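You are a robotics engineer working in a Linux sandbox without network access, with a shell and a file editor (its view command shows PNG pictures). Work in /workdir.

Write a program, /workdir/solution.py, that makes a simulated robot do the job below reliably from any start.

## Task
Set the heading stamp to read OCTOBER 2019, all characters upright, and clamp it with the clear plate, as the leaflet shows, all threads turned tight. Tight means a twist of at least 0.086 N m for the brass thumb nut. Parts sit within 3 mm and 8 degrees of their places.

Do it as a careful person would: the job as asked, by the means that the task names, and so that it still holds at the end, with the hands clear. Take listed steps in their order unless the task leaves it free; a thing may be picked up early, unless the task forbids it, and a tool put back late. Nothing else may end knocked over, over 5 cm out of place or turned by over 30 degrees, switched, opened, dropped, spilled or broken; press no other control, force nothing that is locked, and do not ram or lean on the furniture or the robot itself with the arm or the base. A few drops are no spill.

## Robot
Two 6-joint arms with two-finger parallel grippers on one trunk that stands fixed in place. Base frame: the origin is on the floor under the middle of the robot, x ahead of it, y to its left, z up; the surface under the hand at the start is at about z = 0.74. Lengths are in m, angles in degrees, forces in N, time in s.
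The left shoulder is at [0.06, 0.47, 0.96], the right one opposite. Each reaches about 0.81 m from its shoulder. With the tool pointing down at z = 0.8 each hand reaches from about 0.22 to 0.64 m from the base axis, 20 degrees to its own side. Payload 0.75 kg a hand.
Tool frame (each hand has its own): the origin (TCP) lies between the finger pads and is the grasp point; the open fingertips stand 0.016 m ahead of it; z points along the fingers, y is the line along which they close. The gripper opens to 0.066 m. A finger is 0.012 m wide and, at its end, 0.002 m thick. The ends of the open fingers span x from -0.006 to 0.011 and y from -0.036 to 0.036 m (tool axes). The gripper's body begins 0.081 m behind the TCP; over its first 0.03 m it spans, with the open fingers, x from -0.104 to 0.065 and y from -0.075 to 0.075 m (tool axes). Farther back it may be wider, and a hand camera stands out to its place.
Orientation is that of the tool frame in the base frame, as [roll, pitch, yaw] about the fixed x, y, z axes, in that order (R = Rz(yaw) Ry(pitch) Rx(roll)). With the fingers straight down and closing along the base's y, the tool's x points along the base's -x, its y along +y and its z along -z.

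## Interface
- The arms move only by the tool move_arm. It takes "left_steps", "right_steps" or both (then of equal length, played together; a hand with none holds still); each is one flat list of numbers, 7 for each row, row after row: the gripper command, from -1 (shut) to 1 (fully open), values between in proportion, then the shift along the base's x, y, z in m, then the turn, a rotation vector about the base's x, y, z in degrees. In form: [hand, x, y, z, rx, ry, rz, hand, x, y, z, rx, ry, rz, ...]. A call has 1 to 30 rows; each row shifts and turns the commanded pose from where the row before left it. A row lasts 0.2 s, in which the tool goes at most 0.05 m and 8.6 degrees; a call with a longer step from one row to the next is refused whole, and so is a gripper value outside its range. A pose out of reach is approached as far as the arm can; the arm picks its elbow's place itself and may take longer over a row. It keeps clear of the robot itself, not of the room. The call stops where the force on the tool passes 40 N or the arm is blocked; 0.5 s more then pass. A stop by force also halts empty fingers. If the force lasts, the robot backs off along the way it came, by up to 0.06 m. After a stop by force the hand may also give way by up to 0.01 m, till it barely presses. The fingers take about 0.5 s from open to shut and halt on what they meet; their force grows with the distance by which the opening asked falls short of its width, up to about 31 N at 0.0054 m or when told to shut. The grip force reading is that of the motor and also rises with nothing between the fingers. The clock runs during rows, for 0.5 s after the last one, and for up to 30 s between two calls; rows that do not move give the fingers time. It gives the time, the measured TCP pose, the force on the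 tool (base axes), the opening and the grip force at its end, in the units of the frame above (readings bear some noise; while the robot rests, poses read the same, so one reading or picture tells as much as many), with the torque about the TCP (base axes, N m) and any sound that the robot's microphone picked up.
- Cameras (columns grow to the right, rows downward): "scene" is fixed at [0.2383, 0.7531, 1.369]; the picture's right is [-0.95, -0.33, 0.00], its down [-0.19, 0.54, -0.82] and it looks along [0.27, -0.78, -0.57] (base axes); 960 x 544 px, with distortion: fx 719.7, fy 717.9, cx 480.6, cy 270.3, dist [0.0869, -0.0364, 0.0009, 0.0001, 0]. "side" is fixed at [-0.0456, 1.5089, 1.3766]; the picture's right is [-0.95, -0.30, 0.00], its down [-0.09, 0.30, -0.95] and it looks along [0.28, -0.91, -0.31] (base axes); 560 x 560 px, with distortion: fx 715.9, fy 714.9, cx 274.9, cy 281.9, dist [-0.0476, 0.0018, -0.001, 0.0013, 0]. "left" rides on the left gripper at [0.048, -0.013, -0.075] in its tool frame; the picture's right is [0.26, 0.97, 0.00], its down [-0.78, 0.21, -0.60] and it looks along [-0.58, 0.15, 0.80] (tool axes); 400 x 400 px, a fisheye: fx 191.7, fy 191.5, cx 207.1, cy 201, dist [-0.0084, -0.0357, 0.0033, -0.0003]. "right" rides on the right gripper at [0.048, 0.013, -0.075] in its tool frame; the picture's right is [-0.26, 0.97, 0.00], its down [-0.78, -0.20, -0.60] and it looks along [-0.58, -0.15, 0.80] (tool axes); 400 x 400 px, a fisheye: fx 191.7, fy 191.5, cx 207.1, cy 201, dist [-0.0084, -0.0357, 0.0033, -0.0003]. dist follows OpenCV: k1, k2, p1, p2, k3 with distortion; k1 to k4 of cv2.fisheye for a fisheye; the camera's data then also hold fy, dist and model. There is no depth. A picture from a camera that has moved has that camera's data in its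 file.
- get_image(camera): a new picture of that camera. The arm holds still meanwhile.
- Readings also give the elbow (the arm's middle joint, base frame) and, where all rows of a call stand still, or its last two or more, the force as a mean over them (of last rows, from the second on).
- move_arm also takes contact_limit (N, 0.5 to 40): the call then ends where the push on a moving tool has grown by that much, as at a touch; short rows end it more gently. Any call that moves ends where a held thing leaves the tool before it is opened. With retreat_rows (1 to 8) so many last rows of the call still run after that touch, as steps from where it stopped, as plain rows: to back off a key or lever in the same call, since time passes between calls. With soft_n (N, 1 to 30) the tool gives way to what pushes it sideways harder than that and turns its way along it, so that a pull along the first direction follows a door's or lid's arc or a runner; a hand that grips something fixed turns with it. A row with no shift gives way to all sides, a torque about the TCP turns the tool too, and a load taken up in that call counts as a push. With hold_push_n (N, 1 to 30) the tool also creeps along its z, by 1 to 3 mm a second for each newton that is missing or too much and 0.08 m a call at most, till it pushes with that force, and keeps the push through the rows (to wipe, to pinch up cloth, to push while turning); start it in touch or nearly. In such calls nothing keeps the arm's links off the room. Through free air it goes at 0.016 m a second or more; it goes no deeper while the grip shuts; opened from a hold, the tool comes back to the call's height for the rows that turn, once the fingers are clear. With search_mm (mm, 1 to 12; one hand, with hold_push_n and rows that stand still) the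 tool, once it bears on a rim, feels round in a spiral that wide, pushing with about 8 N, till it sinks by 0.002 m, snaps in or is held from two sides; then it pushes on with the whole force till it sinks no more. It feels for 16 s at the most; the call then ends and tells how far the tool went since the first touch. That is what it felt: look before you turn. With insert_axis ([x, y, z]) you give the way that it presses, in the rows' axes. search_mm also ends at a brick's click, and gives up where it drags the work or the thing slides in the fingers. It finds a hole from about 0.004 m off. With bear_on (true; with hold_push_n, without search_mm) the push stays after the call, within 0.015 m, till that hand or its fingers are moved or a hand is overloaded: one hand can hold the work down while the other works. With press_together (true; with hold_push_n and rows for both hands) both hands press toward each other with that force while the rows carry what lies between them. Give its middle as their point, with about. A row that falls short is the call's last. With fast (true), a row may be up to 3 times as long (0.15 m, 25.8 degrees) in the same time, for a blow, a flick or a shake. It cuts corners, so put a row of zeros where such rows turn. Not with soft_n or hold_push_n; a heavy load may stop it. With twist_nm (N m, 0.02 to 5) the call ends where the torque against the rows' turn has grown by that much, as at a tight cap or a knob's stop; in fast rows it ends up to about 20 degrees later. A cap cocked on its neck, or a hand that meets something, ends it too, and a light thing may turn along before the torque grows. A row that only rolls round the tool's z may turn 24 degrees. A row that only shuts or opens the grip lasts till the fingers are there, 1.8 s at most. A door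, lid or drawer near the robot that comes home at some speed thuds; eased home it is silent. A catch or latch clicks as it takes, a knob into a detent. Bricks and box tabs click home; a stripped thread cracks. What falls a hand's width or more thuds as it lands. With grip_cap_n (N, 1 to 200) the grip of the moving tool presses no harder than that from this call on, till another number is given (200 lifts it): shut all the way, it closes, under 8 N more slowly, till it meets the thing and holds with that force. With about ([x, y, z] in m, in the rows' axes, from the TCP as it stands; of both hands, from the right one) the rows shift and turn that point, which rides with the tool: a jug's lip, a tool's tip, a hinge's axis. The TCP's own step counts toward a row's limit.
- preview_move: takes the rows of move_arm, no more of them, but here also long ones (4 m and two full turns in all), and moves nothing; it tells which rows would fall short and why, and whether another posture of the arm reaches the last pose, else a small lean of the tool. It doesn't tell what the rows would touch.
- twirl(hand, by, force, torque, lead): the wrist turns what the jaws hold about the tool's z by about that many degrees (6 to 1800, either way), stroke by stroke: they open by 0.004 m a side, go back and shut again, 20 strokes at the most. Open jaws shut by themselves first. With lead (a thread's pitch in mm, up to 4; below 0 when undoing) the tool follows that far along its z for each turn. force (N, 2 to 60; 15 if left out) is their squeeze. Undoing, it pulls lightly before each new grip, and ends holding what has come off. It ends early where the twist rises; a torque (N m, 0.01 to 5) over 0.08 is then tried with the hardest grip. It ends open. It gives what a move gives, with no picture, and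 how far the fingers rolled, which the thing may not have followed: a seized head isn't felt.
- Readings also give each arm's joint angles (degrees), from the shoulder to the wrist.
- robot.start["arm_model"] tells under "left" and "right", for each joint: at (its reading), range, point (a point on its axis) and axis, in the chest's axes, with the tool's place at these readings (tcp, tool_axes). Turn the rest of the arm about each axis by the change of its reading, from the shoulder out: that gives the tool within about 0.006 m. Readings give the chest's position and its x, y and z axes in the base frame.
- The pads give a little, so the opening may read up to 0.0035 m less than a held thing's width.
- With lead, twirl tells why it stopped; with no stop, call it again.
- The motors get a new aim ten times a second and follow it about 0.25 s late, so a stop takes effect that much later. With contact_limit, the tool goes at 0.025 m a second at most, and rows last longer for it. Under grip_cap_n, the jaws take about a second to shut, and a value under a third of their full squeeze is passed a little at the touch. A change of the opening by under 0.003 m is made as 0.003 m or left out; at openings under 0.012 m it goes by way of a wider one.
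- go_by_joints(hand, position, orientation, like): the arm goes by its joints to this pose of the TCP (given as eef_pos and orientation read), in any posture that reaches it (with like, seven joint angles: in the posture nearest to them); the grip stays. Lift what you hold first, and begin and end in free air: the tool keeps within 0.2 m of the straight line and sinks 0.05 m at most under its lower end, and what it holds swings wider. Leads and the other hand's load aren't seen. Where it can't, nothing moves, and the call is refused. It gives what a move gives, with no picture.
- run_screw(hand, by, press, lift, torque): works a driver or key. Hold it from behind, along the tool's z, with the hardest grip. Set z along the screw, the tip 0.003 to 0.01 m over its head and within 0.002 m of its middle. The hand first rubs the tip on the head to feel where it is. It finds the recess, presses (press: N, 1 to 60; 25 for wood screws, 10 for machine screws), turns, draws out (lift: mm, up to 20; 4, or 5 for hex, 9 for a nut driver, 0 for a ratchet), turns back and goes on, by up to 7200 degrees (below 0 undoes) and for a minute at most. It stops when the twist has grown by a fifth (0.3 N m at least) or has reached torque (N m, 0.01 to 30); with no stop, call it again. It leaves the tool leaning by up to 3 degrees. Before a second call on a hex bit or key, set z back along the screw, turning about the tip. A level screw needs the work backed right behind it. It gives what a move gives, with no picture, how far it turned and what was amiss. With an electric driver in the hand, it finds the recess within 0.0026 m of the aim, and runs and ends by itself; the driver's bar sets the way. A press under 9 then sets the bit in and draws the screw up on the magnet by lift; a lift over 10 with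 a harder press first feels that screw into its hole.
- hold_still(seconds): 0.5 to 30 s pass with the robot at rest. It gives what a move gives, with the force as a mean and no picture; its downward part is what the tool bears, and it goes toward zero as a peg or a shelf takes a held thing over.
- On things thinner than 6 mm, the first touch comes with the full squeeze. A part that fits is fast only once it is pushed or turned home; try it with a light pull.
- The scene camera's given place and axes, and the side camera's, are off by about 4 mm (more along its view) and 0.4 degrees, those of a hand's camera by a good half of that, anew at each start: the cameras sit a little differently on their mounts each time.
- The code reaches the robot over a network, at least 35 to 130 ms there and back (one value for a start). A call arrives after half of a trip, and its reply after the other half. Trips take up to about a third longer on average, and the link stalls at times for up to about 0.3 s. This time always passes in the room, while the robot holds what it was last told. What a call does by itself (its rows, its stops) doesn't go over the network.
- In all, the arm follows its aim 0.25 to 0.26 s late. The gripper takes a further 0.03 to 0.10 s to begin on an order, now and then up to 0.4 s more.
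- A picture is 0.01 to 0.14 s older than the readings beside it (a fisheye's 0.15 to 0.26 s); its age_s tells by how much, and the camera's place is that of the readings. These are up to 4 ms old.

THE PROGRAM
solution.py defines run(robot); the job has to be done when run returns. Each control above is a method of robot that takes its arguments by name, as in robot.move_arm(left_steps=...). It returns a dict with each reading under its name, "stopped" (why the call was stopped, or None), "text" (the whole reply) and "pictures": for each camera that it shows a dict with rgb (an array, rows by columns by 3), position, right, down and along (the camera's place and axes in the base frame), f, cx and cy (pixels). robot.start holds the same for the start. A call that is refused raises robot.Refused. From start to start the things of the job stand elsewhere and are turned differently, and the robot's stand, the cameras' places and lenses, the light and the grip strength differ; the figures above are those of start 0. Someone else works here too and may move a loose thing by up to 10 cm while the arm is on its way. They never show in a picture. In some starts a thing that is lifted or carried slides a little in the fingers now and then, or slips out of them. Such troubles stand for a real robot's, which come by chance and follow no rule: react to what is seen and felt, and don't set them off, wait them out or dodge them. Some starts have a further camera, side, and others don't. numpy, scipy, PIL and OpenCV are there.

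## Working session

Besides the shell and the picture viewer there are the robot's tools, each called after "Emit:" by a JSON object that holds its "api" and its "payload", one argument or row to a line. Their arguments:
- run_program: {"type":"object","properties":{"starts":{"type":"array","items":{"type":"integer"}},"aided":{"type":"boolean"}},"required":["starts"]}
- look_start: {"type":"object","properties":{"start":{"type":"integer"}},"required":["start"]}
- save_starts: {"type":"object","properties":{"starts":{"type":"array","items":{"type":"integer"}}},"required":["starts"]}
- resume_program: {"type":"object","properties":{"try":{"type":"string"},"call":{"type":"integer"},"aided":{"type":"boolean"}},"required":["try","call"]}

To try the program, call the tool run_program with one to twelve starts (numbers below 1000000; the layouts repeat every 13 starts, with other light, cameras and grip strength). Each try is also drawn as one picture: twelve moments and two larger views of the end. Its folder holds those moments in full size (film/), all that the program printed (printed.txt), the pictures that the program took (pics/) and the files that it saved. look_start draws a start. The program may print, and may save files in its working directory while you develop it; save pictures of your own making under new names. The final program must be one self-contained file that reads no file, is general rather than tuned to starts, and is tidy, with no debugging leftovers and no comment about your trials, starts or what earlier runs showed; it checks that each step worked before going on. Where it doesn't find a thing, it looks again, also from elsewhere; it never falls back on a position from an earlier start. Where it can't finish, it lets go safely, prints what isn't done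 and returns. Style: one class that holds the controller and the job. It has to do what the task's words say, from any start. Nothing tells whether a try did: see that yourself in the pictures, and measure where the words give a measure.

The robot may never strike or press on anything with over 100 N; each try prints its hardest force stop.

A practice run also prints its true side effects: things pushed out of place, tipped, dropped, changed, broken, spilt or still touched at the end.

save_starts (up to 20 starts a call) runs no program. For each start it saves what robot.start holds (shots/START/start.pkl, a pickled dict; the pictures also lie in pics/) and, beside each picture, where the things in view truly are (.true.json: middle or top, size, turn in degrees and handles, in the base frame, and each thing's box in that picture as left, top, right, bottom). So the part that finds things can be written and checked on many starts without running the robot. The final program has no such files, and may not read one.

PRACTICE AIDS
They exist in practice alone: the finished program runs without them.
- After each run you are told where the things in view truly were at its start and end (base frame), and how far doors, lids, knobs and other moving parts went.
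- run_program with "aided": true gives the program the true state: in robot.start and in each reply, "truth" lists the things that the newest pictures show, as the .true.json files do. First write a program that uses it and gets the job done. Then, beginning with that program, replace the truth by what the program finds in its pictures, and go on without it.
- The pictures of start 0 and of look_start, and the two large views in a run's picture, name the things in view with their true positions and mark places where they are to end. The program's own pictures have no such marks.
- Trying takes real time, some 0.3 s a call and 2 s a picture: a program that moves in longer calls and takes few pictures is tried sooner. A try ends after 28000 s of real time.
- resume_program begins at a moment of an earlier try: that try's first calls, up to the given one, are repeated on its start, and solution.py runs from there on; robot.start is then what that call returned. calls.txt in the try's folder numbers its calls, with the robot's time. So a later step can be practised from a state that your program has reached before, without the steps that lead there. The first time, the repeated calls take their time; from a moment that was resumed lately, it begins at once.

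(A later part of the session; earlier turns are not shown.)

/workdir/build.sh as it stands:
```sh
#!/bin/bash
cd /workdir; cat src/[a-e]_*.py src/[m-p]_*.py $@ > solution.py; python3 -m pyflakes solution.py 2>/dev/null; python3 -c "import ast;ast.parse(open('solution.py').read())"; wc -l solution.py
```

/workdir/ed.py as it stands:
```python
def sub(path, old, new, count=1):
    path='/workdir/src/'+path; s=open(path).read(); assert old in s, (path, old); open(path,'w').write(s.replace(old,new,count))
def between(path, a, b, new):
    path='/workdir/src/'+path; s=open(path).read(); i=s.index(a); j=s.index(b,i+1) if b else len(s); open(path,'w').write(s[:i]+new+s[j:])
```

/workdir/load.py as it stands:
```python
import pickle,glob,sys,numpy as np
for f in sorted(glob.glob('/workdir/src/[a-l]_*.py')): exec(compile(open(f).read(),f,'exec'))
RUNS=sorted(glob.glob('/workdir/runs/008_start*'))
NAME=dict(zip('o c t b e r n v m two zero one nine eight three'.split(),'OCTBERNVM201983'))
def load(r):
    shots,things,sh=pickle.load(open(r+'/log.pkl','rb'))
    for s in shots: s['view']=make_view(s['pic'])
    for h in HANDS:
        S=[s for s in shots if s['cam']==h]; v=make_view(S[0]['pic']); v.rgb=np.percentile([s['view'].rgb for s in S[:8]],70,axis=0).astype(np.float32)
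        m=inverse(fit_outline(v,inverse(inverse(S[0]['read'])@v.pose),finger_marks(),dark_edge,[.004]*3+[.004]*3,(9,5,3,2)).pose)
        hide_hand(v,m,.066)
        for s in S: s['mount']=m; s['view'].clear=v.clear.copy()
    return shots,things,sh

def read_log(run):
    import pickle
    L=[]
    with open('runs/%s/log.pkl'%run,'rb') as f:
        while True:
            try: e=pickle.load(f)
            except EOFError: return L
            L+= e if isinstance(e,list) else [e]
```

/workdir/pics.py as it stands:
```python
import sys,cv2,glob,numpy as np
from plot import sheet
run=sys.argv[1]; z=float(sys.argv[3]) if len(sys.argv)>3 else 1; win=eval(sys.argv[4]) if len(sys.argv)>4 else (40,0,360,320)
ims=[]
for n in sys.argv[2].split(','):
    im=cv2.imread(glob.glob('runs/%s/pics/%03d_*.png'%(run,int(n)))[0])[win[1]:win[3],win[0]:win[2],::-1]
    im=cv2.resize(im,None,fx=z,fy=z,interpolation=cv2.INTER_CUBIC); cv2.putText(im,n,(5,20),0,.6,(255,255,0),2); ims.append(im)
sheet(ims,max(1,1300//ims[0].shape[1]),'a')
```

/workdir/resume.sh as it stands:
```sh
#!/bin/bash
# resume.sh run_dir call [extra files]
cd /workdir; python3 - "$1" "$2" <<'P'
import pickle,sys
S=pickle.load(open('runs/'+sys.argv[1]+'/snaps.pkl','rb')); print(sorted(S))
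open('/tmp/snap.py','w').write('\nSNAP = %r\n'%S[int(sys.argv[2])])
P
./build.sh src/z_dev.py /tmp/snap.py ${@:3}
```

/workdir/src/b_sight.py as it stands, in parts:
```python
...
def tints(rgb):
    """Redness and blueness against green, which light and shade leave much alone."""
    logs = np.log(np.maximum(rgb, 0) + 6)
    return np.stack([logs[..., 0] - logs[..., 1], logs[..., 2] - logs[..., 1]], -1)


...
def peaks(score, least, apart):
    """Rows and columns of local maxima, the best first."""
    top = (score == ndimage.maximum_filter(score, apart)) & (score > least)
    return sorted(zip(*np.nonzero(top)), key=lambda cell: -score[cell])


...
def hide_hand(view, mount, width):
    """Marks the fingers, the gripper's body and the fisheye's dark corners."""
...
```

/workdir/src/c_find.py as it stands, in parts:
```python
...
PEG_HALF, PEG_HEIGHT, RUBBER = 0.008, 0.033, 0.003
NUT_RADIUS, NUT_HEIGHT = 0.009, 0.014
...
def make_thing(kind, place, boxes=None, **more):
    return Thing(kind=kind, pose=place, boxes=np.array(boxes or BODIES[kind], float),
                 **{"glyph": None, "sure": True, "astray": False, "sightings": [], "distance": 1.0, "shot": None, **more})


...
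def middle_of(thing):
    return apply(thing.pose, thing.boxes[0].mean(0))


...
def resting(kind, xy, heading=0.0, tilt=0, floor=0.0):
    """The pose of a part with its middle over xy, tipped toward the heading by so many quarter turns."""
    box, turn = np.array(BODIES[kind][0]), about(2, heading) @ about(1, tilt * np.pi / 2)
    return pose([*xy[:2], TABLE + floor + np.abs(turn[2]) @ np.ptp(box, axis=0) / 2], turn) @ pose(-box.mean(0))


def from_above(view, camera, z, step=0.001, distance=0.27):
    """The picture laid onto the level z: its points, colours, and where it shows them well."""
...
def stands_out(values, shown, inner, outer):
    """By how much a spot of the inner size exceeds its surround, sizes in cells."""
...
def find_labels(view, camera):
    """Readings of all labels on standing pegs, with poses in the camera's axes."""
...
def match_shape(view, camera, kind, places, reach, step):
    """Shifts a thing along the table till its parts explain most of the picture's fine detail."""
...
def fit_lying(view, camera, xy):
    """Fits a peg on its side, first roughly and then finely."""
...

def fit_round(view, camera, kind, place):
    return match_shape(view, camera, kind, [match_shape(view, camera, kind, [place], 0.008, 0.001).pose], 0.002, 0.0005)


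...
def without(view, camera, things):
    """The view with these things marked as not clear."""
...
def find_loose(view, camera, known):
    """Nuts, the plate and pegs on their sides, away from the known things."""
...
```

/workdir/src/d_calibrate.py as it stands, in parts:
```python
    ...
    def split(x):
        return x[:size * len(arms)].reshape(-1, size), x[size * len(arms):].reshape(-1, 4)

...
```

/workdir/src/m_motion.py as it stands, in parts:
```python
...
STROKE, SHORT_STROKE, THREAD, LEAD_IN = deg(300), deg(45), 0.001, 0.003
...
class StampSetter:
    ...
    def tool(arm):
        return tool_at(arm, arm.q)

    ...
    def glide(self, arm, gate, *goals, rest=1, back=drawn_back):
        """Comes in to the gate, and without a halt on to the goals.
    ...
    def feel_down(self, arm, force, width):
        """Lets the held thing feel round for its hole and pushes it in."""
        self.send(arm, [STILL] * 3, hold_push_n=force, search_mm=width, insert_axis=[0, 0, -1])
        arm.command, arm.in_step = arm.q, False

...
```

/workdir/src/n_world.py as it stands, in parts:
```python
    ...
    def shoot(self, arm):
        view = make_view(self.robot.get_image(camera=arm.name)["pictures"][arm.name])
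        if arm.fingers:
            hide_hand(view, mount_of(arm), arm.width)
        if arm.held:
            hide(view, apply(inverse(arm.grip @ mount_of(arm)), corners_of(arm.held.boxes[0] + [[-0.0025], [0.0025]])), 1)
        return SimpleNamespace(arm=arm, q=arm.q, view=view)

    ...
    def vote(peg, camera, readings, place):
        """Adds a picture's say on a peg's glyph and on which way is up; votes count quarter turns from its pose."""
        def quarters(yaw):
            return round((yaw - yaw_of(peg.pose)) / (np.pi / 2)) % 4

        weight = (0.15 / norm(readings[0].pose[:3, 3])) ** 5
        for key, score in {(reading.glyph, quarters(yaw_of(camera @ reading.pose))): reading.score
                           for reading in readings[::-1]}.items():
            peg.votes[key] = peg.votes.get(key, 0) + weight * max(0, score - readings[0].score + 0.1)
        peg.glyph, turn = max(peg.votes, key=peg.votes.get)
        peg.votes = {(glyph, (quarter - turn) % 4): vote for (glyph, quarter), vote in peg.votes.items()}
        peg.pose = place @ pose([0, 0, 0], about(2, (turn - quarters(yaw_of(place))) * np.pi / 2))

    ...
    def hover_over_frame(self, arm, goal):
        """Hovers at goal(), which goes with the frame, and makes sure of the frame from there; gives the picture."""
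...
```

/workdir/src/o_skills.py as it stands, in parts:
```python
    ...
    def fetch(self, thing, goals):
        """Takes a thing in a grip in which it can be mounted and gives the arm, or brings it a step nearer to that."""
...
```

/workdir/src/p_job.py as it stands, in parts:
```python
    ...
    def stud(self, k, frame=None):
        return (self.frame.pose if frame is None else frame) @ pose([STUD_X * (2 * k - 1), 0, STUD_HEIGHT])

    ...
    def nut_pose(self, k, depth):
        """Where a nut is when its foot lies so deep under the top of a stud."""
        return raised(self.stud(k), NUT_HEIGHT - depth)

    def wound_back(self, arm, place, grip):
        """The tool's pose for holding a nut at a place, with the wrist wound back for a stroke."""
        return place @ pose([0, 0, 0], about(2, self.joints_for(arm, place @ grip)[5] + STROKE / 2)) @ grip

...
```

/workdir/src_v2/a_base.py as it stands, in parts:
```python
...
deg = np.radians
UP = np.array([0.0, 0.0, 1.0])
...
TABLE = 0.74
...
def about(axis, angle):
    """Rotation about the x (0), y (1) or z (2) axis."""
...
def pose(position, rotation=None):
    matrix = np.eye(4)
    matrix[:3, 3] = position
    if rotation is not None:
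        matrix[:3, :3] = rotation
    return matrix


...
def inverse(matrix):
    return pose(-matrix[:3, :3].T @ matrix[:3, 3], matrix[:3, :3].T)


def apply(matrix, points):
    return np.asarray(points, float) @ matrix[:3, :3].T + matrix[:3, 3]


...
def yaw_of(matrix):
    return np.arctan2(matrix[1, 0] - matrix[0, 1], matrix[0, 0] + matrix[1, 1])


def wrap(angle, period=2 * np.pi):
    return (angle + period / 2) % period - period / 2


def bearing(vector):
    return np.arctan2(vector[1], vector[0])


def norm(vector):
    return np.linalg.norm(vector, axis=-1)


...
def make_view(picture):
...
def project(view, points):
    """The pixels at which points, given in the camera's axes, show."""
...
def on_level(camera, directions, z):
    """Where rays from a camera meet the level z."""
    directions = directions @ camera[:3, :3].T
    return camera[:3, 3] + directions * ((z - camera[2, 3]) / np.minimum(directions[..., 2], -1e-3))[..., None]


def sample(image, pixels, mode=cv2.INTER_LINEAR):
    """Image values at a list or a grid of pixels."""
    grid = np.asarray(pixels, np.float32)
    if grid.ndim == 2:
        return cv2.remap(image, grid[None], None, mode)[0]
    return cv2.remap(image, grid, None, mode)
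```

View /workdir/view/a.png

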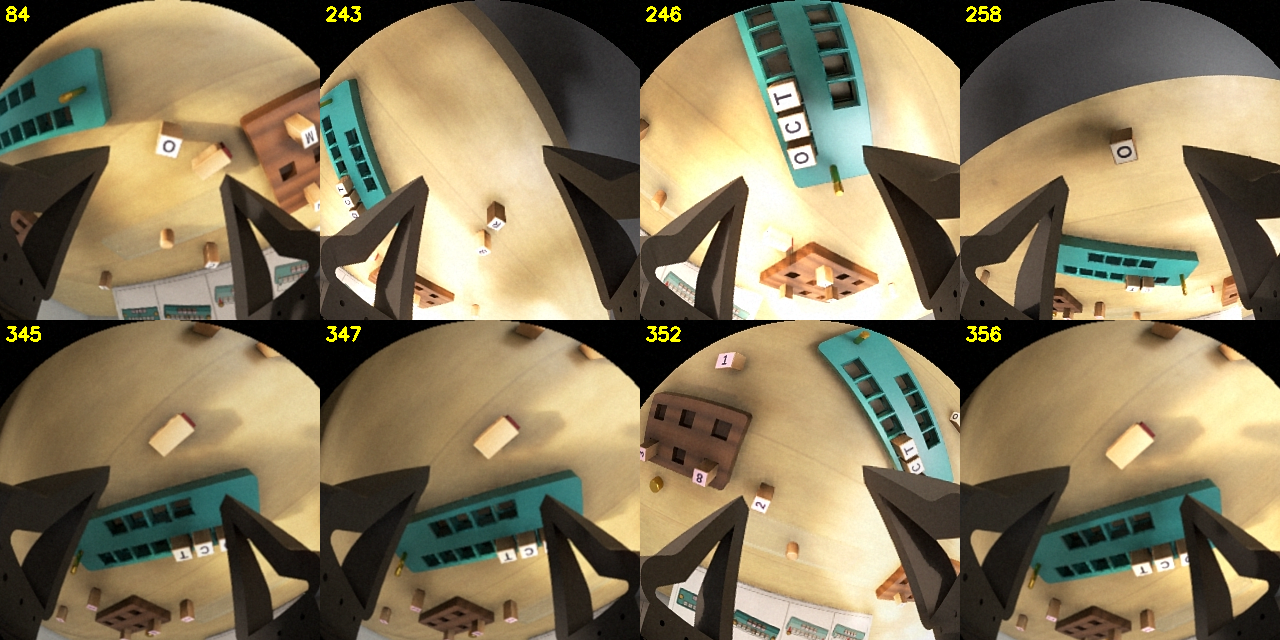

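```bash
cd /workdir; cat > t46.py <<'P'
exec(open('load.py').read())
import json
def pic(run,n):
    f=glob.glob('runs/%s/pics/%03d_*.png'%(run,n))[0]; d=json.load(open(f[:-3]+'json')); d['rgb']=cv2.imread(f)[...,::-1].copy(); return make_view(d)
if __name__=='__main__':
  run=sys.argv[1]
  for f in sorted(glob.glob('runs/%s/pics/*t.png'%run)):
    n=int(f.split('/')[-1][:3])
    if not int(sys.argv[2])<=n<=int(sys.argv[3]): continue
    v=pic(run,n)
    for R in find_labels(v,v.pose):
        if R[0].glyph in 'O0' and norm(R[0].pose[:3,3])<.2:
            P=v.pose@R[0].pose
            print(n,np.round(P[:3,3],3),round(norm(R[0].pose[:3,3]),3),[(r.glyph,round(np.degrees(yaw_of(v.pose@r.pose))),round(r.score,3),round(r.whole,3)) for r in R[:2]])
P
python3 t46.py 054_start311 70 320
```

```text
80 [0.478 0.056 0.766] 0.168 [('O', 44, 0.977, 0.942), ('O', -136, 0.962, 0.906)]
84 [0.478 0.054 0.765] 0.134 [('O', 45, 0.986, 0.966), ('O', -135, 0.973, 0.932)]
97 [0.442 0.065 0.766] 0.135 [('O', 0, 0.984, 0.944), ('O', 180, 0.973, 0.908)]
115 [0.414 0.002 0.775] 0.134 [('O', -118, 0.964, 0.908), ('O', 62, 0.961, 0.893)]
159 [0.414 0.001 0.777] 0.127 [('O', -117, 0.974, 0.914), ('O', 63, 0.966, 0.886)]
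191 [0.415 0.001 0.777] 0.145 [('O', -117, 0.968, 0.908), ('O', 63, 0.958, 0.888)]
196 [ 0.415 -0.004  0.763] 0.151 [('O', 68, 0.942, 0.926), ('O', -113, 0.903, 0.92)]
204 [0.415 0.002 0.767] 0.169 [('O', -115, 0.959, 0.982), ('O', 65, 0.937, 0.969)]
229 [ 0.417 -0.     0.764] 0.127 [('O', 64, 0.844, 0.849), ('O', -117, 0.808, 0.842)]
233 [0.414 0.002 0.766] 0.134 [('O', -116, 0.981, 0.968), ('O', 64, 0.973, 0.959)]
236 [0.416 0.003 0.767] 0.122 [('O', -116, 0.985, 0.963), ('O', 64, 0.98, 0.949)]
239 [0.414 0.002 0.774] 0.134 [('O', -118, 0.974, 0.918), ('O', 62, 0.972, 0.904)]
246 [0.414 0.002 0.776] 0.123 [('O', -117, 0.98, 0.922), ('O', 62, 0.973, 0.896)]
258 [0.217 0.003 0.771] 0.129 [('O', -1, 0.971, 0.842), ('O', 179, 0.966, 0.81)]
269 [0.414 0.001 0.776] 0.125 [('O', 62, 0.979, 0.924), ('O', -118, 0.963, 0.888)]
273 [0.413 0.001 0.775] 0.133 [('O', 62, 0.976, 0.932), ('O', -118, 0.963, 0.895)]
279 [0.413 0.    0.776] 0.123 [('O', 62, 0.984, 0.927), ('O', -118, 0.973, 0.897)]
291 [0.217 0.003 0.771] 0.129 [('O', 177, 0.961, 0.842), ('O', -2, 0.955, 0.828)]
301 [0.414 0.001 0.775] 0.123 [('O', -118, 0.986, 0.934), ('O', 62, 0.982, 0.916)]
307 [ 0.415 -0.002  0.766] 0.15 [('O', -115, 0.964, 0.97), ('O', 65, 0.957, 0.959)]
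312 [0.415 0.001 0.767] 0.163 [('O', -115, 0.973, 0.985), ('O', 65, 0.953, 0.974)]
```

```bash
cd /workdir; cat > t47.py <<'P'
exec(open('load.py').read())
import builtins; builtins.Thing=Thing
rows=[]
for run in sys.argv[2:]:
    L=read_log(run)
    for e in L[28:260:2]:
        if not e['truth'] or e['mount'] is None: continue
        v=SimpleNamespace(**{**vars(e['view']),'rgb':np.float32(e['view'].rgb)}); cam=e['tool']@e['mount']
        T=[t for t in e['truth'] if 'peg' in t['name']]
        for R in find_labels(v,cam):
            p=on_level(cam,R[0].pose[:3,3],0.775)
            t=min(T,key=lambda t:norm(np.array(t['middle'])[:2]-p[:2]),default=None)
            if t is None or norm(np.array(t['middle'])[:2]-p[:2])>.009: continue
            rows.append((run,e['call'],NAME[t['name'].split()[1]],norm(R[0].pose[:3,3]),[(r.glyph,np.degrees(wrap(yaw_of(cam@r.pose)-deg(t['yaw']))),r.score,r.whole) for r in R]))
    del L
pickle.dump(rows,open(sys.argv[1],'wb')); print(len(rows))
P
python3 - <<'P'
exec(open('/workdir/load.py').read())
import builtins; builtins.Thing=Thing
L=read_log('052_start5'); print([t for t in L[40]['truth'] if 'peg' in t['name']][0])
P
export OMP_NUM_THREADS=1; (python3 t47.py /tmp/v1.pkl 052_start5 052_start7 052_start3 & python3 t47.py /tmp/v2.pkl 052_start10 052_start13 052_start8; wait)
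```

```text
{'name': 'letter o peg', 'centre': [0.471, -0.077, 0.758], 'size': [0.016, 0.016, 0.033], 'yaw': -80.0, 'tilt': 0, 'foot_top_z': [0.742, 0.775]}Traceback (most recent call last):
  File "/workdir/t47.py", line 12, in <module>
    t=min(T,key=lambda t:norm(np.array(t['middle'])[:2]-p[:2]),default=None)
  File "/workdir/t47.py", line 12, in <lambda>
    t=min(T,key=lambda t:norm(np.array(t['middle'])[:2]-p[:2]),default=None)
                                       ~^^^^^^^^^^
KeyError: 'middle'
Traceback (most recent call last):
  File "/workdir/t47.py", line 12, in <module>
    t=min(T,key=lambda t:norm(np.array(t['middle'])[:2]-p[:2]),default=None)
  File "/workdir/t47.py", line 12, in <lambda>
    t=min(T,key=lambda t:norm(np.array(t['middle'])[:2]-p[:2]),default=None)
                                       ~^^^^^^^^^^
KeyError: 'middle'
```

```bash
cd /workdir; sed -i "s/\['middle'\]/['centre']/g" t47.py; export OMP_NUM_THREADS=1; (python3 t47.py /tmp/v1.pkl 052_start5 052_start7 052_start3 & python3 t47.py /tmp/v2.pkl 052_start10 052_start13 052_start8; wait); cat > t48.py <<'P'
import pickle,numpy as np
R=pickle.load(open('/tmp/v1.pkl','rb'))+pickle.load(open('/tmp/v2.pkl','rb'))
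for lo,hi in ((0,.14),(.14,.17),(.17,.21),(.21,.3)):
  for sym in (True,False):
    S=[r for r in R if lo<r[3]<=hi and (r[2] in 'O0')==sym]
    out=[]
    for w in (0,.3,.5,.7,1):
        b=[max(r[4],key=lambda x:(1-w)*x[2]+w*x[3]) for r in S]
        out.append((sum(x[0]!=r[2] for x,r in zip(b,S)),sum(x[0]==r[2] and abs(x[1])>45 for x,r in zip(b,S))))
    print(lo,hi,sym,len(S),out)
print([(r[2],round(r[3],2),round(r[4][0][2],2),round(r[4][0][3],2)) for r in R if r[3]<.17 and (r[4][0][0]!=r[2] or abs(r[4][0][1])>45)][:60])
print(np.percentile([r[4][0][2] for r in R if r[3]<.17],[5,25,50,75]))
P
python3 t48.py
```

```text
667
872
0 0.14 True 124 [(0, np.int64(19)), (0, np.int64(19)), (0, np.int64(18)), (0, np.int64(17)), (0, np.int64(14))]
0 0.14 False 339 [(1, np.int64(0)), (1, np.int64(0)), (1, np.int64(0)), (1, np.int64(0)), (1, np.int64(1))]
0.14 0.17 True 141 [(0, np.int64(17)), (0, np.int64(14)), (0, np.int64(14)), (0, np.int64(11)), (0, np.int64(11))]
0.14 0.17 False 325 [(0, np.int64(0)), (0, np.int64(0)), (0, np.int64(0)), (0, np.int64(0)), (1, np.int64(0))]
0.17 0.21 True 104 [(0, np.int64(18)), (0, np.int64(18)), (0, np.int64(19)), (0, np.int64(19)), (0, np.int64(17))]
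0.17 0.21 False 305 [(5, np.int64(0)), (6, np.int64(0)), (5, np.int64(1)), (5, np.int64(1)), (8, np.int64(1))]
0.21 0.3 True 59 [(2, np.int64(8)), (1, np.int64(8)), (0, np.int64(8)), (0, np.int64(8)), (5, np.int64(5))]
0.21 0.3 False 142 [(7, np.int64(0)), (6, np.int64(0)), (4, np.int64(0)), (4, np.int64(0)), (11, np.int64(0))]
[('O', np.float64(0.13), 0.92, 0.91), ('O', np.float64(0.14), 0.98, 0.93), ('O', np.float64(0.15), 0.95, 0.96), ('O', np.float64(0.13), 0.97, 0.96), ('O', np.float64(0.15), 0.96, 0.97), ('O', np.float64(0.13), 0.97, 0.97), ('O', np.float64(0.15), 0.96, 0.97), ('O', np.float64(0.13), 0.97, 0.96), ('O', np.float64(0.14), 0.98, 0.93), ('9', np.float64(0.14), 0.94, 0.92), ('O', np.float64(0.14), 0.98, 0.82), ('O', np.float64(0.16), 0.98, 0.93), ('O', np.float64(0.13), 0.97, 0.97), ('O', np.float64(0.13), 0.96, 0.97), ('O', np.float64(0.13), 0.96, 0.96), ('O', np.float64(0.14), 0.97, 0.97), ('O', np.float64(0.13), 0.96, 0.97), ('O', np.float64(0.13), 0.96, 0.96), ('O', np.float64(0.13), 0.96, 0.96), ('O', np.float64(0.13), 0.97, 0.97), ('O', np.float64(0.15), 0.86, 0.87), ('0', np.float64(0.15), 0.94, 0.81), ('O', np.float64(0.17), 0.91, 0.8), ('O', np.float64(0.09), 0.92, 0.91), ('O', np.float64(0.15), 0.98, 0.94), ('O', np.float64(0.09), 0.86, 0.85), ('O', np.float64(0.15), 0.96, 0.88), ('0', np.float64(0.14), 0.93, 0.78), ('O', np.float64(0.15), 0.96, 0.86), ('O', np.float64(0.13), 0.97, 0.9), ('O', np.float64(0.13), 0.98, 0.9), ('O', np.float64(0.13), 0.97, 0.9), ('O', np.float64(0.15), 0.92, 0.94), ('O', np.float64(0.16), 0.9, 0.94), ('O', np.float64(0.16), 0.97, 0.93), ('O', np.float64(0.16), 0.96, 0.84), ('O', np.float64(0.16), 0.97, 0.87)]
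[0.91212399 0.9634878  0.97619623 0.98383945]
```

```bash
cd /workdir; python3 - <<'P'
import pickle,numpy as np,collections
R=pickle.load(open('/tmp/v1.pkl','rb'))+pickle.load(open('/tmp/v2.pkl','rb'))
for run in sorted({r[0] for r in R}):
    for g in 'O0':
        S=[r for r in R if r[0]==run and r[2]==g and r[3]<.17]
        def m(r,k):
            a=[x[k] for x in r[4] if x[0]==g and abs(x[1])<45]; b=[x[k] for x in r[4] if x[0]==g and abs(x[1])>135]
            return (max(a)-max(b)) if a and b else np.nan
        print(run,g,len(S),' '.join('%d:%.0f/%.0f'%(r[1],1e3*m(r,2),1e3*m(r,3)) for r in S if m(r,2)+m(r,3)<0), '| med', np.round(1e3*np.nanmedian([[m(r,2),m(r,3)] for r in S],0)))
P
grep -l '"letter o peg"' -r shots/*/pics 2>/dev/null | head -2; python3 - <<'P'
import json,glob
for s in (0,1,2):
    f=glob.glob('/workdir/shots/%d/**/*scene.true.json'%s,recursive=True)[0]; d=json.load(open(f))
    d=d if isinstance(d,list) else d.get('things',d)
    print([ {k:v for k,v in t.items() if k not in('box','size','foot_top_z')} for t in d if 'letter o' in t['name']])
P
```

```text
052_start10 O 53 273:-14/1 308:-3/-2 505:-1/-7 700:-2/-7 720:-3/-7 740:-2/-4 | med [ 6. 12.]
052_start10 0 20 472:-32/27 | med [17. 26.]
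052_start13 O 22 433:-84/-27 472:-101/-25 496:-10/-13 | med [16. 14.]
052_start13 0 10 658:2/-5 | med [45. 16.]
052_start3 O 16 505:-12/-8 | med [16. 26.]
052_start3 0 4  | med [41. 33.]
052_start5 O 34 248:-7/-12 483:-1/1 514:-3/3 534:-3/1 556:-3/1 | med [12. 17.]
052_start5 0 9  | med [25. 27.]
052_start7 O 48 300:2/-6 341:1/-12 509:-1/-4 544:2/-3 581:-1/-1 589:-5/-2 608:-8/-3 633:-6/-4 653:-3/0 746:-6/-5 766:-5/-1 786:-4/-0 804:-6/-2 | med [3. 9.]
052_start7 0 21  | med [28. 26.]
052_start8 O 25 389:-10/8 690:-0/-1 | med [17. 28.]
052_start8 0 3  | med [24.  6.]
shots/0/pics/000_side.true.json
shots/0/pics/000_scene.true.json
[{'name': 'letter o peg', 'centre': [0.549, 0.023, 0.756], 'yaw': -18.0, 'tilt': 0}, {'name': 'letter o peg', 'centre': [0.417, 0.164, 0.756], 'yaw': -120.0, 'tilt': 0}]
[{'name': 'letter o peg', 'centre': [0.382, -0.177, 0.756], 'yaw': 18.0, 'tilt': 0}, {'name': 'letter o peg', 'centre': [0.622, 0.04, 0.756], 'yaw': -2.0, 'tilt': 0}]
[{'name': 'letter o peg', 'centre': [0.63, 0.215, 0.756], 'yaw': -91.0, 'tilt': 0}, {'name': 'letter o peg', 'centre': [0.348, -0.085, 0.756], 'yaw': -102.0, 'tilt': 0}]
```

```bash
cd /workdir; cat > t49.py <<'P'
exec(open('t46.py').read().split("if __name__")[0])
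def prep(run,n):
    v=pic(run,n); hand='left' if glob.glob('runs/%s/pics/%03d_left.png'%(run,n)) else 'right'
    s=-1 if hand=='left' else 1
    ax=np.array([[0.26*-s,0.97,0],[-0.78,-0.21*s,-0.6],[-0.58,-0.15*s,0.8]]).T
    hide_hand(v,pose([0.048,0.013*s,-0.075],Rotation.from_matrix(ax).as_matrix()),.066); return v
def probe(run,ns,xy):
  for n in ns:
    v=prep(run,n); cam=v.pose
    points,rgb,shown=from_above(v,cam,TABLE+.012); wood=stands_out(tints(rgb)@[1,.15],shown,13,41)
    d=norm(points[...,:2]-xy)
    if d.min()>.002 or not shown[d<.002].all(): continue
    P=[(round(float(wood[c]),3),round(d[c]*1e3),k) for k,c in enumerate(peaks(wood,.02,31)) if d[c]<.05]
    f=fit_lying(v,cam,xy); k=fit_round(v,cam,'plate',resting('plate',xy))
    print(n,round(norm(cam[:3,3]-[*xy,.75]),2),P,'fit',round(f.score,2),round(f.gain,1),round(k.gain,1),np.round(f.colours[2,0],2),np.round(apply(f.pose,-.0165*UP)[:2],3),[(t.kind,t.sure,np.round(middle_of(t)[:2],3).tolist()) for t in find_loose(v,cam,[]) if norm(middle_of(t)[:2]-xy)<.06])
if __name__=='__main__':
    probe('054_start311',[8,11,13,16,18,21,23,26,28,31,33,35,66,68,71,73,76,80,84,97,317,321,323,325,327,330,332],np.array([.517,.064]))
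    probe('054_start311',[345,347,356,362,369],np.array([.319,.02]))
P
python3 t49.py; python3 pics.py 054_start311 21,23,28,31,33,327,330,332 1 "(40,0,360,320)"
```

```text
31 0.25 [(0.101, 45, 14), (0.075, 27, 16), (0.053, 12, 18)] fit 0.19 13.0 2.4 0.01 [0.502 0.076] []
33 0.19 [(0.129, 25, 9), (0.023, 39, 21)] fit 0.68 61.7 2.2 0.34 [0.514 0.074] []
68 0.23 [(0.165, 35, 1), (0.073, 30, 3)] fit 0.44 54.8 14.3 -0.12 [0.517 0.08 ] []
71 0.24 [(0.276, 49, 0), (0.129, 31, 6), (0.046, 23, 10)] fit 0.66 30.4 13.6 0.17 [0.519 0.077] []
73 0.27 [(0.122, 22, 19), (0.032, 13, 26)] fit 0.52 39.3 15.0 0.28 [0.522 0.074] []
80 0.2 [(0.17, 26, 12), (0.108, 46, 15), (0.049, 13, 25), (0.022, 44, 30)] fit 0.49 54.9 1.7 0.0 [0.515 0.075] []
84 0.16 [(0.175, 25, 8), (0.122, 46, 11)] fit 0.56 84.2 1.1 -0.0 [0.515 0.074] []
97 0.19 [(0.184, 27, 9), (0.035, 11, 12)] fit 0.74 90.5 0.5 0.44 [0.514 0.075] []
317 0.24 [(0.213, 30, 7), (0.029, 11, 17)] fit 0.67 69.4 1.0 -0.01 [0.515 0.077] []
321 0.14 [(0.187, 26, 3), (0.026, 39, 16), (0.025, 8, 17)] fit 0.54 83.5 1.4 -0.01 [0.515 0.072] [('peg', np.True_, [0.505, 0.103])]
323 0.14 [(0.196, 27, 3), (0.027, 37, 19), (0.025, 10, 20)] fit 0.55 92.1 1.2 -0.01 [0.515 0.072] [('peg', np.True_, [0.505, 0.103])]
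325 0.14 [(0.107, 26, 10)] fit 0.67 82.9 3.5 0.4 [0.515 0.076] []
330 0.14 [(0.195, 27, 3), (0.027, 36, 17), (0.024, 11, 19)] fit 0.57 92.1 1.1 -0.01 [0.514 0.072] [('peg', np.True_, [0.504, 0.103])]
332 0.14 [(0.098, 27, 11)] fit 0.27 31.6 3.5 -0.02 [0.516 0.073] []
345 0.14 [(0.224, 36, 7), (0.12, 28, 11), (0.026, 12, 15)] fit 0.7 83.5 7.6 0.39 [0.319 0.028] []
347 0.14 [(0.222, 44, 8), (0.111, 28, 13), (0.03, 12, 15)] fit 0.69 79.9 7.7 0.37 [0.319 0.028] []
356 0.13 [(0.194, 38, 4), (0.129, 27, 10), (0.045, 13, 11)] fit 0.67 91.0 7.4 0.41 [0.319 0.028] []
362 0.13 [(0.2, 34, 4), (0.126, 27, 10)] fit 0.7 90.2 6.8 0.41 [0.319 0.028] []
369 0.13 [(0.208, 38, 4), (0.123, 28, 9)] fit 0.69 83.7 6.2 0.4 [0.319 0.028] []
```

```bash
cd /workdir; cat rain2.py | head -20; for d in runs/0[3-5]*; do [ -f $d/log.pkl ] && echo -n "$(basename $d):$(du -m $d/log.pkl | cut -f1) "; done
```

```text
from rain import *
def cases2():
    cache='/tmp/cases2.pkl'
    if os.path.exists(cache): return pickle.load(open(cache,'rb'))
    out=[];sweeps=[]
    for r in sorted(glob.glob('/workdir/runs/04[89]_start*')+glob.glob('/workdir/runs/05[01]_start*')):
        L=pickle.load(open(r+'/log.pkl','rb'))
        for e in L: e['cam']=e['tool']@e['mount']
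        for d in pickle.load(open(r+'/drops.pkl','rb')):
            es=[e for e in L if d['first']<e['call']<=d['last']]
            if d['kind']=='sweep': sweeps.append(dict(d,run=r.split('start')[1],shots=es)); continue
            ts=[t for t in es[-1]['truth'] if t['name']==d['truth']['name']]
            d['truth']=min(ts,key=lambda t:norm(np.array(t['centre'])-d['truth']['centre']))
            out.append(dict(d,run=r.split('start')[1],ring=[e for e in es if e['call']<=d['mid']],close=[e for e in es if e['call']>d['mid']]))
    pickle.dump((out,sweeps),open(cache,'wb')); return out,sweeps
def known_of(e): return [make_thing(k,P,b.tolist(),glyph=g) for k,g,P,b in e['things'] if g or k in('rack','leaflet','frame')]
def sights_of(es): return [(fview(e),e['cam']) for e in es]
030_start3:1 031_start3:7 032_start3:7 033_start4:32 034_start0:25 036_start47:2 045_start203:20 046_start202:74 046_start203:66 046_start205:67 046_start209:81 046_start210:68 046_start223:76 047_start10:62 047_start13:77 047_start3:67 047_start8:58 048_start3:62 049_start8:62 050_start10:62 051_start13:57 052_start10:120 052_start13:121 052_start3:297 052_start5:84 052_start7:102 052_start8:124 053_start8:15 054_start302:91 054_start305:67 054_start306:66 054_start309:63 054_start310:66 
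```

```bash
cd /workdir; cat > mk50.py <<'P'
exec(open('load.py').read())
import builtins; builtins.Thing=Thing
R=np.random.default_rng(0); out=[]
for d in sorted(glob.glob('runs/04[7-9]_*')+glob.glob('runs/05[0-3]_*')):
    L=read_log(d[5:]); a=[];b=[]
    for e in L:
        if not e['truth'] or e['mount'] is None or e['held'] or not e['things']: continue
        cam=e['tool']@e['mount']; e['run']=d[5:]
        ly=[t for t in e['truth'] if 'peg' in t['name'] and 85<t['tilt']<95 and t['centre'][2]<.75 and norm(np.array(t['centre'])-cam[:3,3])<.24]
        (a if ly else b).append(e)
    pick=lambda X,n:[X[i] for i in R.permutation(len(X))[:n]]
    out+=pick(a,22)+pick(b,22); del L
pickle.dump(out,open('/tmp/set50.pkl','wb')); print(len(out))
P
cat > t50.py <<'P'
exec(open('load.py').read())
import builtins,time,os; builtins.Thing=Thing; cv2.setNumThreads(1)
if len(sys.argv)>1: exec(open(sys.argv[1]).read())
from multiprocessing import Pool
S=pickle.load(open('/tmp/set50.pkl','rb'))
def one(i):
    e=S[i]; v=SimpleNamespace(**{**vars(e['view']),'rgb':np.float32(e['view'].rgb)}); cam=e['tool']@e['mount']
    known=[make_thing(k,P,b.tolist(),glyph=g) for k,g,P,b in e['things'] if g or k in('rack','leaflet','frame')]
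    t0=time.process_time(); F=find_loose(v,cam,known); dt=time.process_time()-t0; ev=[]; used=[]
    clear=without(v,cam,known).clear
    T=[(('peg' if 'peg' in t['name'] else 'nut' if 'nut' in t['name'] else 'plate'),t) for t in e['truth'] if t['centre'][2]<.756 and ('peg' in t['name'] and 85<t['tilt']<95 or ('nut' in t['name'] or 'plate' in t['name']) and t['tilt']<5)]
    for kind,t in T:
        c=np.array(t['centre']); d=norm(c-cam[:3,3]); m=[f for f in F if f.kind==kind and norm(middle_of(f)[:2]-c[:2])<.007]; used+=m
        if d<.25 and sample(clear,project(v,apply(inverse(cam),[c])),cv2.INTER_NEAREST)[0]: ev.append((kind,'near' if d<.17 else 'far','miss' if not m else 'hit' if m[0].sure else 'unsure',i))
    for f in F:
        if f not in used: ev.append((f.kind,'FP','sure' if f.sure else 'unsure',i))
    return ev,dt
with Pool(2) as p: res=p.map(one,range(len(S)),8)
E=[x for r in res for x in r[0]]; C=collections.Counter(x[:3] for x in E)
print('; '.join('%s %d'%(' '.join(k),C[k]) for k in sorted(C)), '| cpu %.2f'%np.mean([r[1] for r in res]))
print('FP',[(x[0],x[3]) for x in E if x[1]=='FP' and x[2]=='sure']); print('near miss',[(x[0],x[3]) for x in E if x[1]=='near' and x[2]=='miss'])
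P
cat > v50a.py <<'P'
def fit_lying(view, camera, xy):
    def fit_near(xy, headings, reach, step):
        return match_shape(view, camera, "peg", [resting("peg", xy, heading, 1) for heading in headings], reach, step)
    around = deg(np.arange(0, 360, 10))
    fit = fit_near(xy, around, 0.018, 0.001)
    if fit.score > 0.35:
        fit = max(fit, fit_near(apply(fit.pose, -PEG_HEIGHT * UP), around, 0.02, 0.001), key=lambda fit: fit.gain)
    return fit_near(apply(fit.pose, -PEG_HEIGHT / 2 * UP), bearing(fit.pose[:3, 2]) + deg(np.arange(-8, 9, 2)), 0.002, 0.0005)
P
export OMP_NUM_THREADS=1; python3 mk50.py; python3 t50.py; python3 t50.py v50a.py
```

```text
625
nut FP sure 58; nut far hit 44; nut far miss 49; nut near hit 49; nut near miss 23; peg FP sure 30; peg FP unsure 23; peg far hit 32; peg far miss 93; peg far unsure 39; peg near hit 88; peg near miss 57; peg near unsure 6; plate FP sure 28; plate far hit 22; plate far miss 19; plate near hit 14; plate near miss 9 | cpu 0.46
FP [('nut', 89), ('nut', 122), ('nut', 122), ('peg', 122), ('peg', 123), ('nut', 124), ('nut', 124), ('peg', 124), ('nut', 125), ('nut', 128), ('peg', 129), ('nut', 130), ('nut', 130), ('nut', 131), ('peg', 131), ('nut', 132), ('peg', 132), ('nut', 134), ('peg', 134), ('nut', 135), ('nut', 137), ('peg', 137), ('nut', 139), ('peg', 140), ('nut', 142), ('nut', 143), ('peg', 143), ('nut', 144), ('nut', 146), ('plate', 147), ('nut', 148), ('nut', 148), ('peg', 153), ('nut', 155), ('nut', 156), ('plate', 158), ('plate', 178), ('nut', 179), ('plate', 180), ('plate', 182), ('plate', 186), ('nut', 188), ('plate', 193), ('nut', 201), ('nut', 207), ('plate', 207), ('nut', 210), ('nut', 212), ('nut', 212), ('plate', 212), ('nut', 213), ('plate', 213), ('nut', 214), ('nut', 214), ('plate', 214), ('nut',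 217), ('nut', 217), ('peg', 218), ('nut', 220), ('nut', 222), ('plate', 224), ('peg', 224), ('peg', 229), ('peg', 232), ('plate', 236), ('nut', 238), ('nut', 239), ('nut', 245), ('nut', 245), ('nut', 246), ('plate', 251), ('plate', 253), ('nut', 282), ('nut', 371), ('peg', 399), ('peg', 472), ('nut', 560), ('plate', 560), ('nut', 561), ('peg', 561), ('peg', 564), ('nut', 567), ('plate', 567), ('peg', 573), ('peg', 574), ('peg', 575), ('peg', 576), ('nut', 578), ('plate', 578), ('nut', 579), ('peg', 579), ('nut', 583), ('nut', 589), ('nut', 592), ('peg', 592), ('plate', 592), ('plate', 595), ('plate', 597), ('plate', 599), ('nut', 600), ('peg', 600), ('plate', 600), ('peg', 603), ('peg', 604), ('peg', 605), ('nut', 606), ('plate', 606), ('nut', 607), ('plate', 607), ('nut', 611), ('plate', 611), ('plate', 611), ('nut', 615), ('peg', 615), ('plate', 615), ('nut', 619)]
near miss [('nut', 20), ('peg', 50), ('peg', 53), ('nut', 53), ('nut', 54), ('peg', 123), ('peg', 124), ('peg', 128), ('nut', 128), ('peg', 129), ('nut', 129), ('peg', 131), ('nut', 131), ('peg', 133), ('peg', 134), ('peg', 137), ('nut', 137), ('nut', 139), ('peg', 140), ('peg', 142), ('nut', 142), ('peg', 143), ('nut', 144), ('nut', 155), ('nut', 156), ('nut', 210), ('peg', 213), ('nut', 213), ('peg', 214), ('nut', 214), ('peg', 220), ('nut', 220), ('peg', 221), ('peg', 227), ('peg', 254), ('plate', 277), ('peg', 312), ('peg', 340), ('peg', 347), ('peg', 348), ('peg', 350), ('peg', 352), ('peg', 358), ('peg', 388), ('peg', 399), ('peg', 446), ('peg', 472), ('peg', 473), ('peg', 515), ('peg', 517), ('peg', 522), ('peg', 524), ('peg', 526), ('peg', 532), ('peg', 535), ('nut', 542), ('nut', 551), ('plate', 560), ('peg', 561), ('peg', 561), ('peg', 562), ('peg', 564), ('peg', 565), ('peg', 571), ('peg', 573),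 ('peg', 574), ('peg', 575), ('peg', 576), ('plate', 578), ('peg', 579), ('peg', 579), ('peg', 580), ('peg', 592), ('plate', 592), ('nut', 592), ('plate', 597), ('peg', 600), ('plate', 600), ('nut', 600), ('peg', 603), ('peg', 604), ('peg', 605), ('plate', 606), ('nut', 606), ('plate', 607), ('nut', 607), ('peg', 615), ('plate', 615), ('nut', 615)]
nut FP sure 58; nut far hit 44; nut far miss 49; nut near hit 49; nut near miss 23; peg FP sure 34; peg FP unsure 24; peg far hit 32; peg far miss 92; peg far unsure 40; peg near hit 90; peg near miss 55; peg near unsure 6; plate FP sure 28; plate far hit 22; plate far miss 19; plate near hit 14; plate near miss 9 | cpu 0.65
FP [('nut', 89), ('nut', 122), ('nut', 122), ('peg', 122), ('peg', 123), ('nut', 124), ('nut', 124), ('peg', 124), ('nut', 125), ('nut', 128), ('peg', 129), ('nut', 130), ('nut', 130), ('nut', 131), ('peg', 131), ('nut', 132), ('peg', 132), ('nut', 134), ('peg', 134), ('nut', 135), ('nut', 137), ('peg', 137), ('nut', 139), ('peg', 140), ('nut', 142), ('nut', 143), ('peg', 143), ('nut', 144), ('nut', 146), ('plate', 147), ('nut', 148), ('nut', 148), ('peg', 153), ('nut', 155), ('nut', 156), ('plate', 158), ('plate', 178), ('nut', 179), ('plate', 180), ('plate', 182), ('plate', 186), ('nut', 188), ('plate', 193), ('nut', 201), ('nut', 207), ('plate', 207), ('nut', 210), ('nut', 212), ('nut', 212), ('plate', 212), ('nut', 213), ('plate', 213), ('nut', 214), ('nut', 214), ('plate', 214), ('nut', 217), ('nut', 217), ('peg', 218), ('nut', 220), ('nut', 222), ('plate', 224), ('peg', 224), ('peg', 229), ('plate', 236), ('nut', 238), ('nut', 239), ('nut', 245), ('nut', 245), ('nut', 246), ('plate', 251), ('plate', 253), ('nut', 282), ('nut', 371), ('peg', 472), ('nut', 560), ('plate', 560), ('nut', 561), ('peg', 561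), ('peg', 564), ('peg', 564), ('nut', 567), ('plate', 567), ('peg', 568), ('peg', 571), ('peg', 573), ('peg', 574), ('peg', 574), ('peg', 575), ('peg', 576), ('nut', 578), ('plate', 578), ('nut', 579), ('peg', 579), ('peg', 580), ('peg', 580), ('nut', 583), ('nut', 589), ('nut', 592), ('peg', 592), ('plate', 592), ('plate', 595), ('plate', 597), ('plate', 599), ('nut', 600), ('peg', 600), ('plate', 600), ('peg', 603), ('peg', 604), ('peg', 605), ('nut', 606), ('plate', 606), ('nut', 607), ('plate', 607), ('nut', 611), ('plate', 611), ('plate', 611), ('nut', 615), ('peg', 615), ('plate', 615), ('nut', 619)]
near miss [('nut', 20), ('peg', 50), ('peg', 53), ('nut', 53), ('nut', 54), ('peg', 123), ('peg', 124), ('peg', 128), ('nut', 128), ('peg', 129), ('nut', 129), ('peg', 131), ('nut', 131), ('peg', 133), ('peg', 134), ('peg', 137), ('nut', 137), ('nut', 139), ('peg', 140), ('peg', 142), ('nut', 142), ('peg', 143), ('nut', 144), ('nut', 155), ('nut', 156), ('nut', 210), ('peg', 213), ('nut', 213), ('peg', 214), ('nut', 214), ('peg', 220), ('nut', 220), ('peg', 221), ('peg', 227), ('peg', 254), ('plate', 277), ('peg', 312), ('peg', 340), ('peg', 344), ('peg', 347), ('peg', 348), ('peg', 350), ('peg', 352), ('peg', 388), ('peg', 446), ('peg', 472), ('peg', 473), ('peg', 515), ('peg', 517), ('peg', 524), ('peg', 526), ('peg', 532), ('peg', 535), ('nut', 542), ('nut', 551), ('plate', 560), ('peg', 561), ('peg', 561), ('peg', 562), ('peg', 564), ('peg', 565), ('peg', 571), ('peg', 573), ('peg', 574), ('peg', 575), ('peg', 576), ('plate', 578), ('peg', 579), ('peg', 579), ('peg', 580), ('peg', 592), ('plate', 592), ('nut', 592), ('plate', 597), ('peg', 600), ('plate', 600), ('nut', 600), ('peg', 603), ('peg', 604), ('peg', 605), ('plate', 606), ('nut', 606), ('plate', 607), ('nut',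 607), ('peg', 615), ('plate', 615), ('nut', 615)]
```

```bash
cd /workdir; sed -i 's/c\[:2\])<.007/c[:2])<.014/' t50.py; sed -i "s/^print('FP',.*/print('FP',[(x[0],x[3]) for x in E if x[1]=='FP' and x[2]=='sure'][:25]); print('near miss',[x[3] for x in E if x[1]=='near' and x[2]=='miss' and x[0]=='peg'])/" t50.py; export OMP_NUM_THREADS=1; python3 t50.py; python3 t50.py v50a.py
```

```text
nut FP sure 13; nut far hit 69; nut far miss 24; nut near hit 66; nut near miss 6; peg FP sure 1; peg FP unsure 4; peg far hit 39; peg far miss 77; peg far unsure 48; peg near hit 110; peg near miss 32; peg near unsure 9; plate FP sure 14; plate far hit 27; plate far miss 14; plate near hit 22; plate near miss 1 | cpu 0.47
FP [('nut', 89), ('nut', 130), ('nut', 143), ('plate', 178), ('nut', 179), ('plate', 180), ('plate', 182), ('plate', 186), ('nut', 188), ('plate', 193), ('nut', 201), ('nut', 207), ('plate', 207), ('nut', 212), ('plate', 212), ('plate', 213), ('nut', 214), ('plate', 214), ('nut', 217), ('plate', 224), ('plate', 236), ('nut', 245), ('plate', 251), ('plate', 253), ('nut', 282)]
near miss [50, 53, 128, 133, 142, 220, 227, 254, 312, 340, 347, 348, 350, 352, 358, 388, 399, 446, 473, 515, 517, 522, 524, 526, 532, 535, 561, 562, 565, 571, 579, 580]
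nut FP sure 13; nut far hit 69; nut far miss 24; nut near hit 66; nut near miss 6; peg FP unsure 3; peg far hit 40; peg far miss 73; peg far unsure 51; peg near hit 113; peg near miss 29; peg near unsure 9; plate FP sure 14; plate far hit 27; plate far miss 14; plate near hit 22; plate near miss 1 | cpu 0.71
FP [('nut', 89), ('nut', 130), ('nut', 143), ('plate', 178), ('nut', 179), ('plate', 180), ('plate', 182), ('plate', 186), ('nut', 188), ('plate', 193), ('nut', 201), ('nut', 207), ('plate', 207), ('nut', 212), ('plate', 212), ('plate', 213), ('nut', 214), ('plate', 214), ('nut', 217), ('plate', 224), ('plate', 236), ('nut', 245), ('plate', 251), ('plate', 253), ('nut', 282)]
near miss [50, 53, 128, 133, 142, 220, 227, 254, 312, 340, 344, 347, 348, 350, 352, 388, 446, 473, 515, 517, 524, 526, 532, 535, 561, 562, 565, 571, 579]
```

```bash
cd /workdir; python3 - <<'P'
from ed import *
between('c_find.py','def fit_lying(view, camera, xy):','def fit_round(','''def fit_lying(view, camera, xy):
    """Fits a peg on its side: roughly, then all round its rubber, since its shadow can pass for it, then finely."""
    def fit_near(middle, headings, reach, step):
        return match_shape(view, camera, "peg", [resting("peg", middle, heading, 1) for heading in headings], reach, step)

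    around = deg(np.arange(0, 360, 10))
    rough = fit_near(xy, around, 0.018, 0.001)
    if rough.score > 0.35:
        rough = max(rough, fit_near(apply(rough.pose, -PEG_HEIGHT * UP), around, 0.02, 0.001), key=lambda fit: fit.gain)
    headings = bearing(rough.pose[:3, 2]) + deg(np.arange(-8, 9, 2))
    return fit_near(apply(rough.pose, -PEG_HEIGHT / 2 * UP), headings, 0.002, 0.0005)


''')
sub('n_world.py','''        weight = (0.15 / norm(readings[0].pose[:3, 3])) ** 5
        for key, score in {(reading.glyph, quarters(yaw_of(camera @ reading.pose))): reading.score
                           for reading in readings[::-1]}.items():
            peg.votes[key] = peg.votes.get(key, 0) + weight * max(0, score - readings[0].score + 0.1)
''','''        weight = (0.15 / norm(readings[0].pose[:3, 3])) ** 5 * max(0.04, readings[0].score - 0.8) ** 2
        scores = {(reading.glyph, quarters(yaw_of(camera @ reading.pose))): (reading.score + reading.whole) / 2
                  for reading in readings[::-1]}
        for key, score in scores.items():
            peg.votes[key] = peg.votes.get(key, 0) + weight * max(0, score - max(scores.values()) + 0.1)
''')
P
grep -n -A2 "return fit_near(apply" src/c_find.py | head; sed -n '/^def fit_round/,+2p' src/c_find.py | cut -c1-60; python3 - <<'P'
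exec(open('/workdir/t49.py').read().split("if __name__=='__main__':\n    probe")[0])
for n in (345,347,356,362,369):
    v=prep('054_start311',n); print(n,[np.round(apply(fit_lying(v,v.pose,np.array(xy)).pose,-.0165*UP)[:2],3).tolist() for xy in ([.319,.047],[.322,.06],[.315,.065])])
P
cat src/x_nut.py | cut -c1-220
```

```text
254:    return fit_near(apply(rough.pose, -PEG_HEIGHT / 2 * UP), headings, 0.002, 0.0005)
255-
256-
def fit_round(view, camera, kind, place):
    return match_shape(view, camera, kind, [match_shape(view

345 [[0.319, 0.028], [0.319, 0.028], [0.319, 0.028]]
347 [[0.319, 0.028], [0.319, 0.028], [0.319, 0.028]]
356 [[0.319, 0.028], [0.319, 0.028], [0.319, 0.028]]
362 [[0.319, 0.028], [0.319, 0.028], [0.319, 0.028]]
369 [[0.319, 0.028], [0.319, 0.028], [0.319, 0.028]]

def experiment(s):
    arm = [a for a in s.arms if a.held][0]
    for a in s.arms: a.command, a.sag = a.aim, np.zeros(6)
    def goal(h): return raised(s.top, h) @ arm.grip
    def where(): 
        m = inverse(s.stud) @ s.tool(arm) @ inverse(arm.grip)
        return np.round((m[:3,3] - NUT_HEIGHT*UP)*1e3,1), np.round(np.degrees(m[:2,2]),1), s.reply[arm.name+"_wrist_force"], s.reply[arm.name+"_wrist_torque"][2], arm.width, np.degrees([arm.q[5], arm.command[5]]).round(1
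    def truth():
        s.shoot(arm); print([(t['centre'], t['yaw']) for t in s.robot.last['truth'] if ('nut' in t['name'] and t['centre'][2]>.76) or 'frame' in t['name']])
    s.send(arm, [[0,0,0.004,0,0,0]]*10, contact_limit=0.5); print(s.reply['stopped'])
    s.hover(arm, goal(0.006), raised); print(where(), np.degrees(arm.sag).round(2))
    s.glide(arm, goal(0.006), goal(-0.003), back=raised, rest=3); print('peck', where()); truth()
    for k in range(11):
        s.roll(arm, deg(140), deg(20), twist_nm=0.12); print('turned', where())
        s.set_opening(arm, 0.034); s.roll(arm, deg(-130), deg(23)); print('back', where()); truth()
        s.set_opening(arm, 0)
```

```bash
cd /workdir; cat > src/x_nut2.py <<'P'

def experiment(s):
    k = 0
    nut = s.pick("nut", 2, s.stud(k)[:3, 3])
    arm = s.fetch(nut, [s.nut_pose(k, 0) @ pose([0, 0, 0], about(2, turn)) for turn in deg(np.arange(0, 360, 60))])
    def foot(): return np.round(1e3 * apply(inverse(s.stud(k)) @ s.tool(arm) @ inverse(arm.grip), -NUT_HEIGHT * UP), 1)
    def truth():
        s.shoot(arm); return [(t['centre'], t['tilt']) for t in s.robot.last['truth'] if 'nut' in t['name'] and t['centre'][2] > .76], [t['centre'][:2] for t in s.robot.last['truth'] if 'frame' in t['name']]
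    for off in [(0, 0), (0, 0), (1.5, 0), (-1.5, 0), (0, 1.5), (0, -1.5), (2, 2), (-2, -2), (2, -2), (-2, 2), (0, 0)]:
        def goal(depth): return s.wound_back(arm, s.nut_pose(k, depth) @ pose([off[0] / 1e3, off[1] / 1e3, 0]), arm.grip)
        s.hover_over_frame(arm, lambda: goal(-0.01))
        s.glide(arm, goal(-0.006), goal(LEAD_IN + 0.001), back=raised)
        print('X', off, 'peck', foot(), s.reply[arm.name + "_wrist_force"], truth())
        s.feel_down(arm, 5, 2.5)
        print('X      feel', foot(), s.reply[arm.name + "_wrist_force"], (s.reply['stopped'] or '')[28:70], truth())
P
./resume.sh 054_start302 410 src/x_nut2.py | cut -c1-200
```

```text
[62, 82, 98, 115, 129, 144, 166, 181, 205, 221, 235, 250, 264, 281, 295, 310, 325, 340, 359, 374, 386, 399, 411, 440, 451, 478, 508, 527, 552, 572, 586, 596, 606, 616, 626, 636, 646, 659, 672, 682, 69
2169 solution.pyTraceback (most recent call last):
  File "<stdin>", line 3, in <module>
KeyError: 410
```

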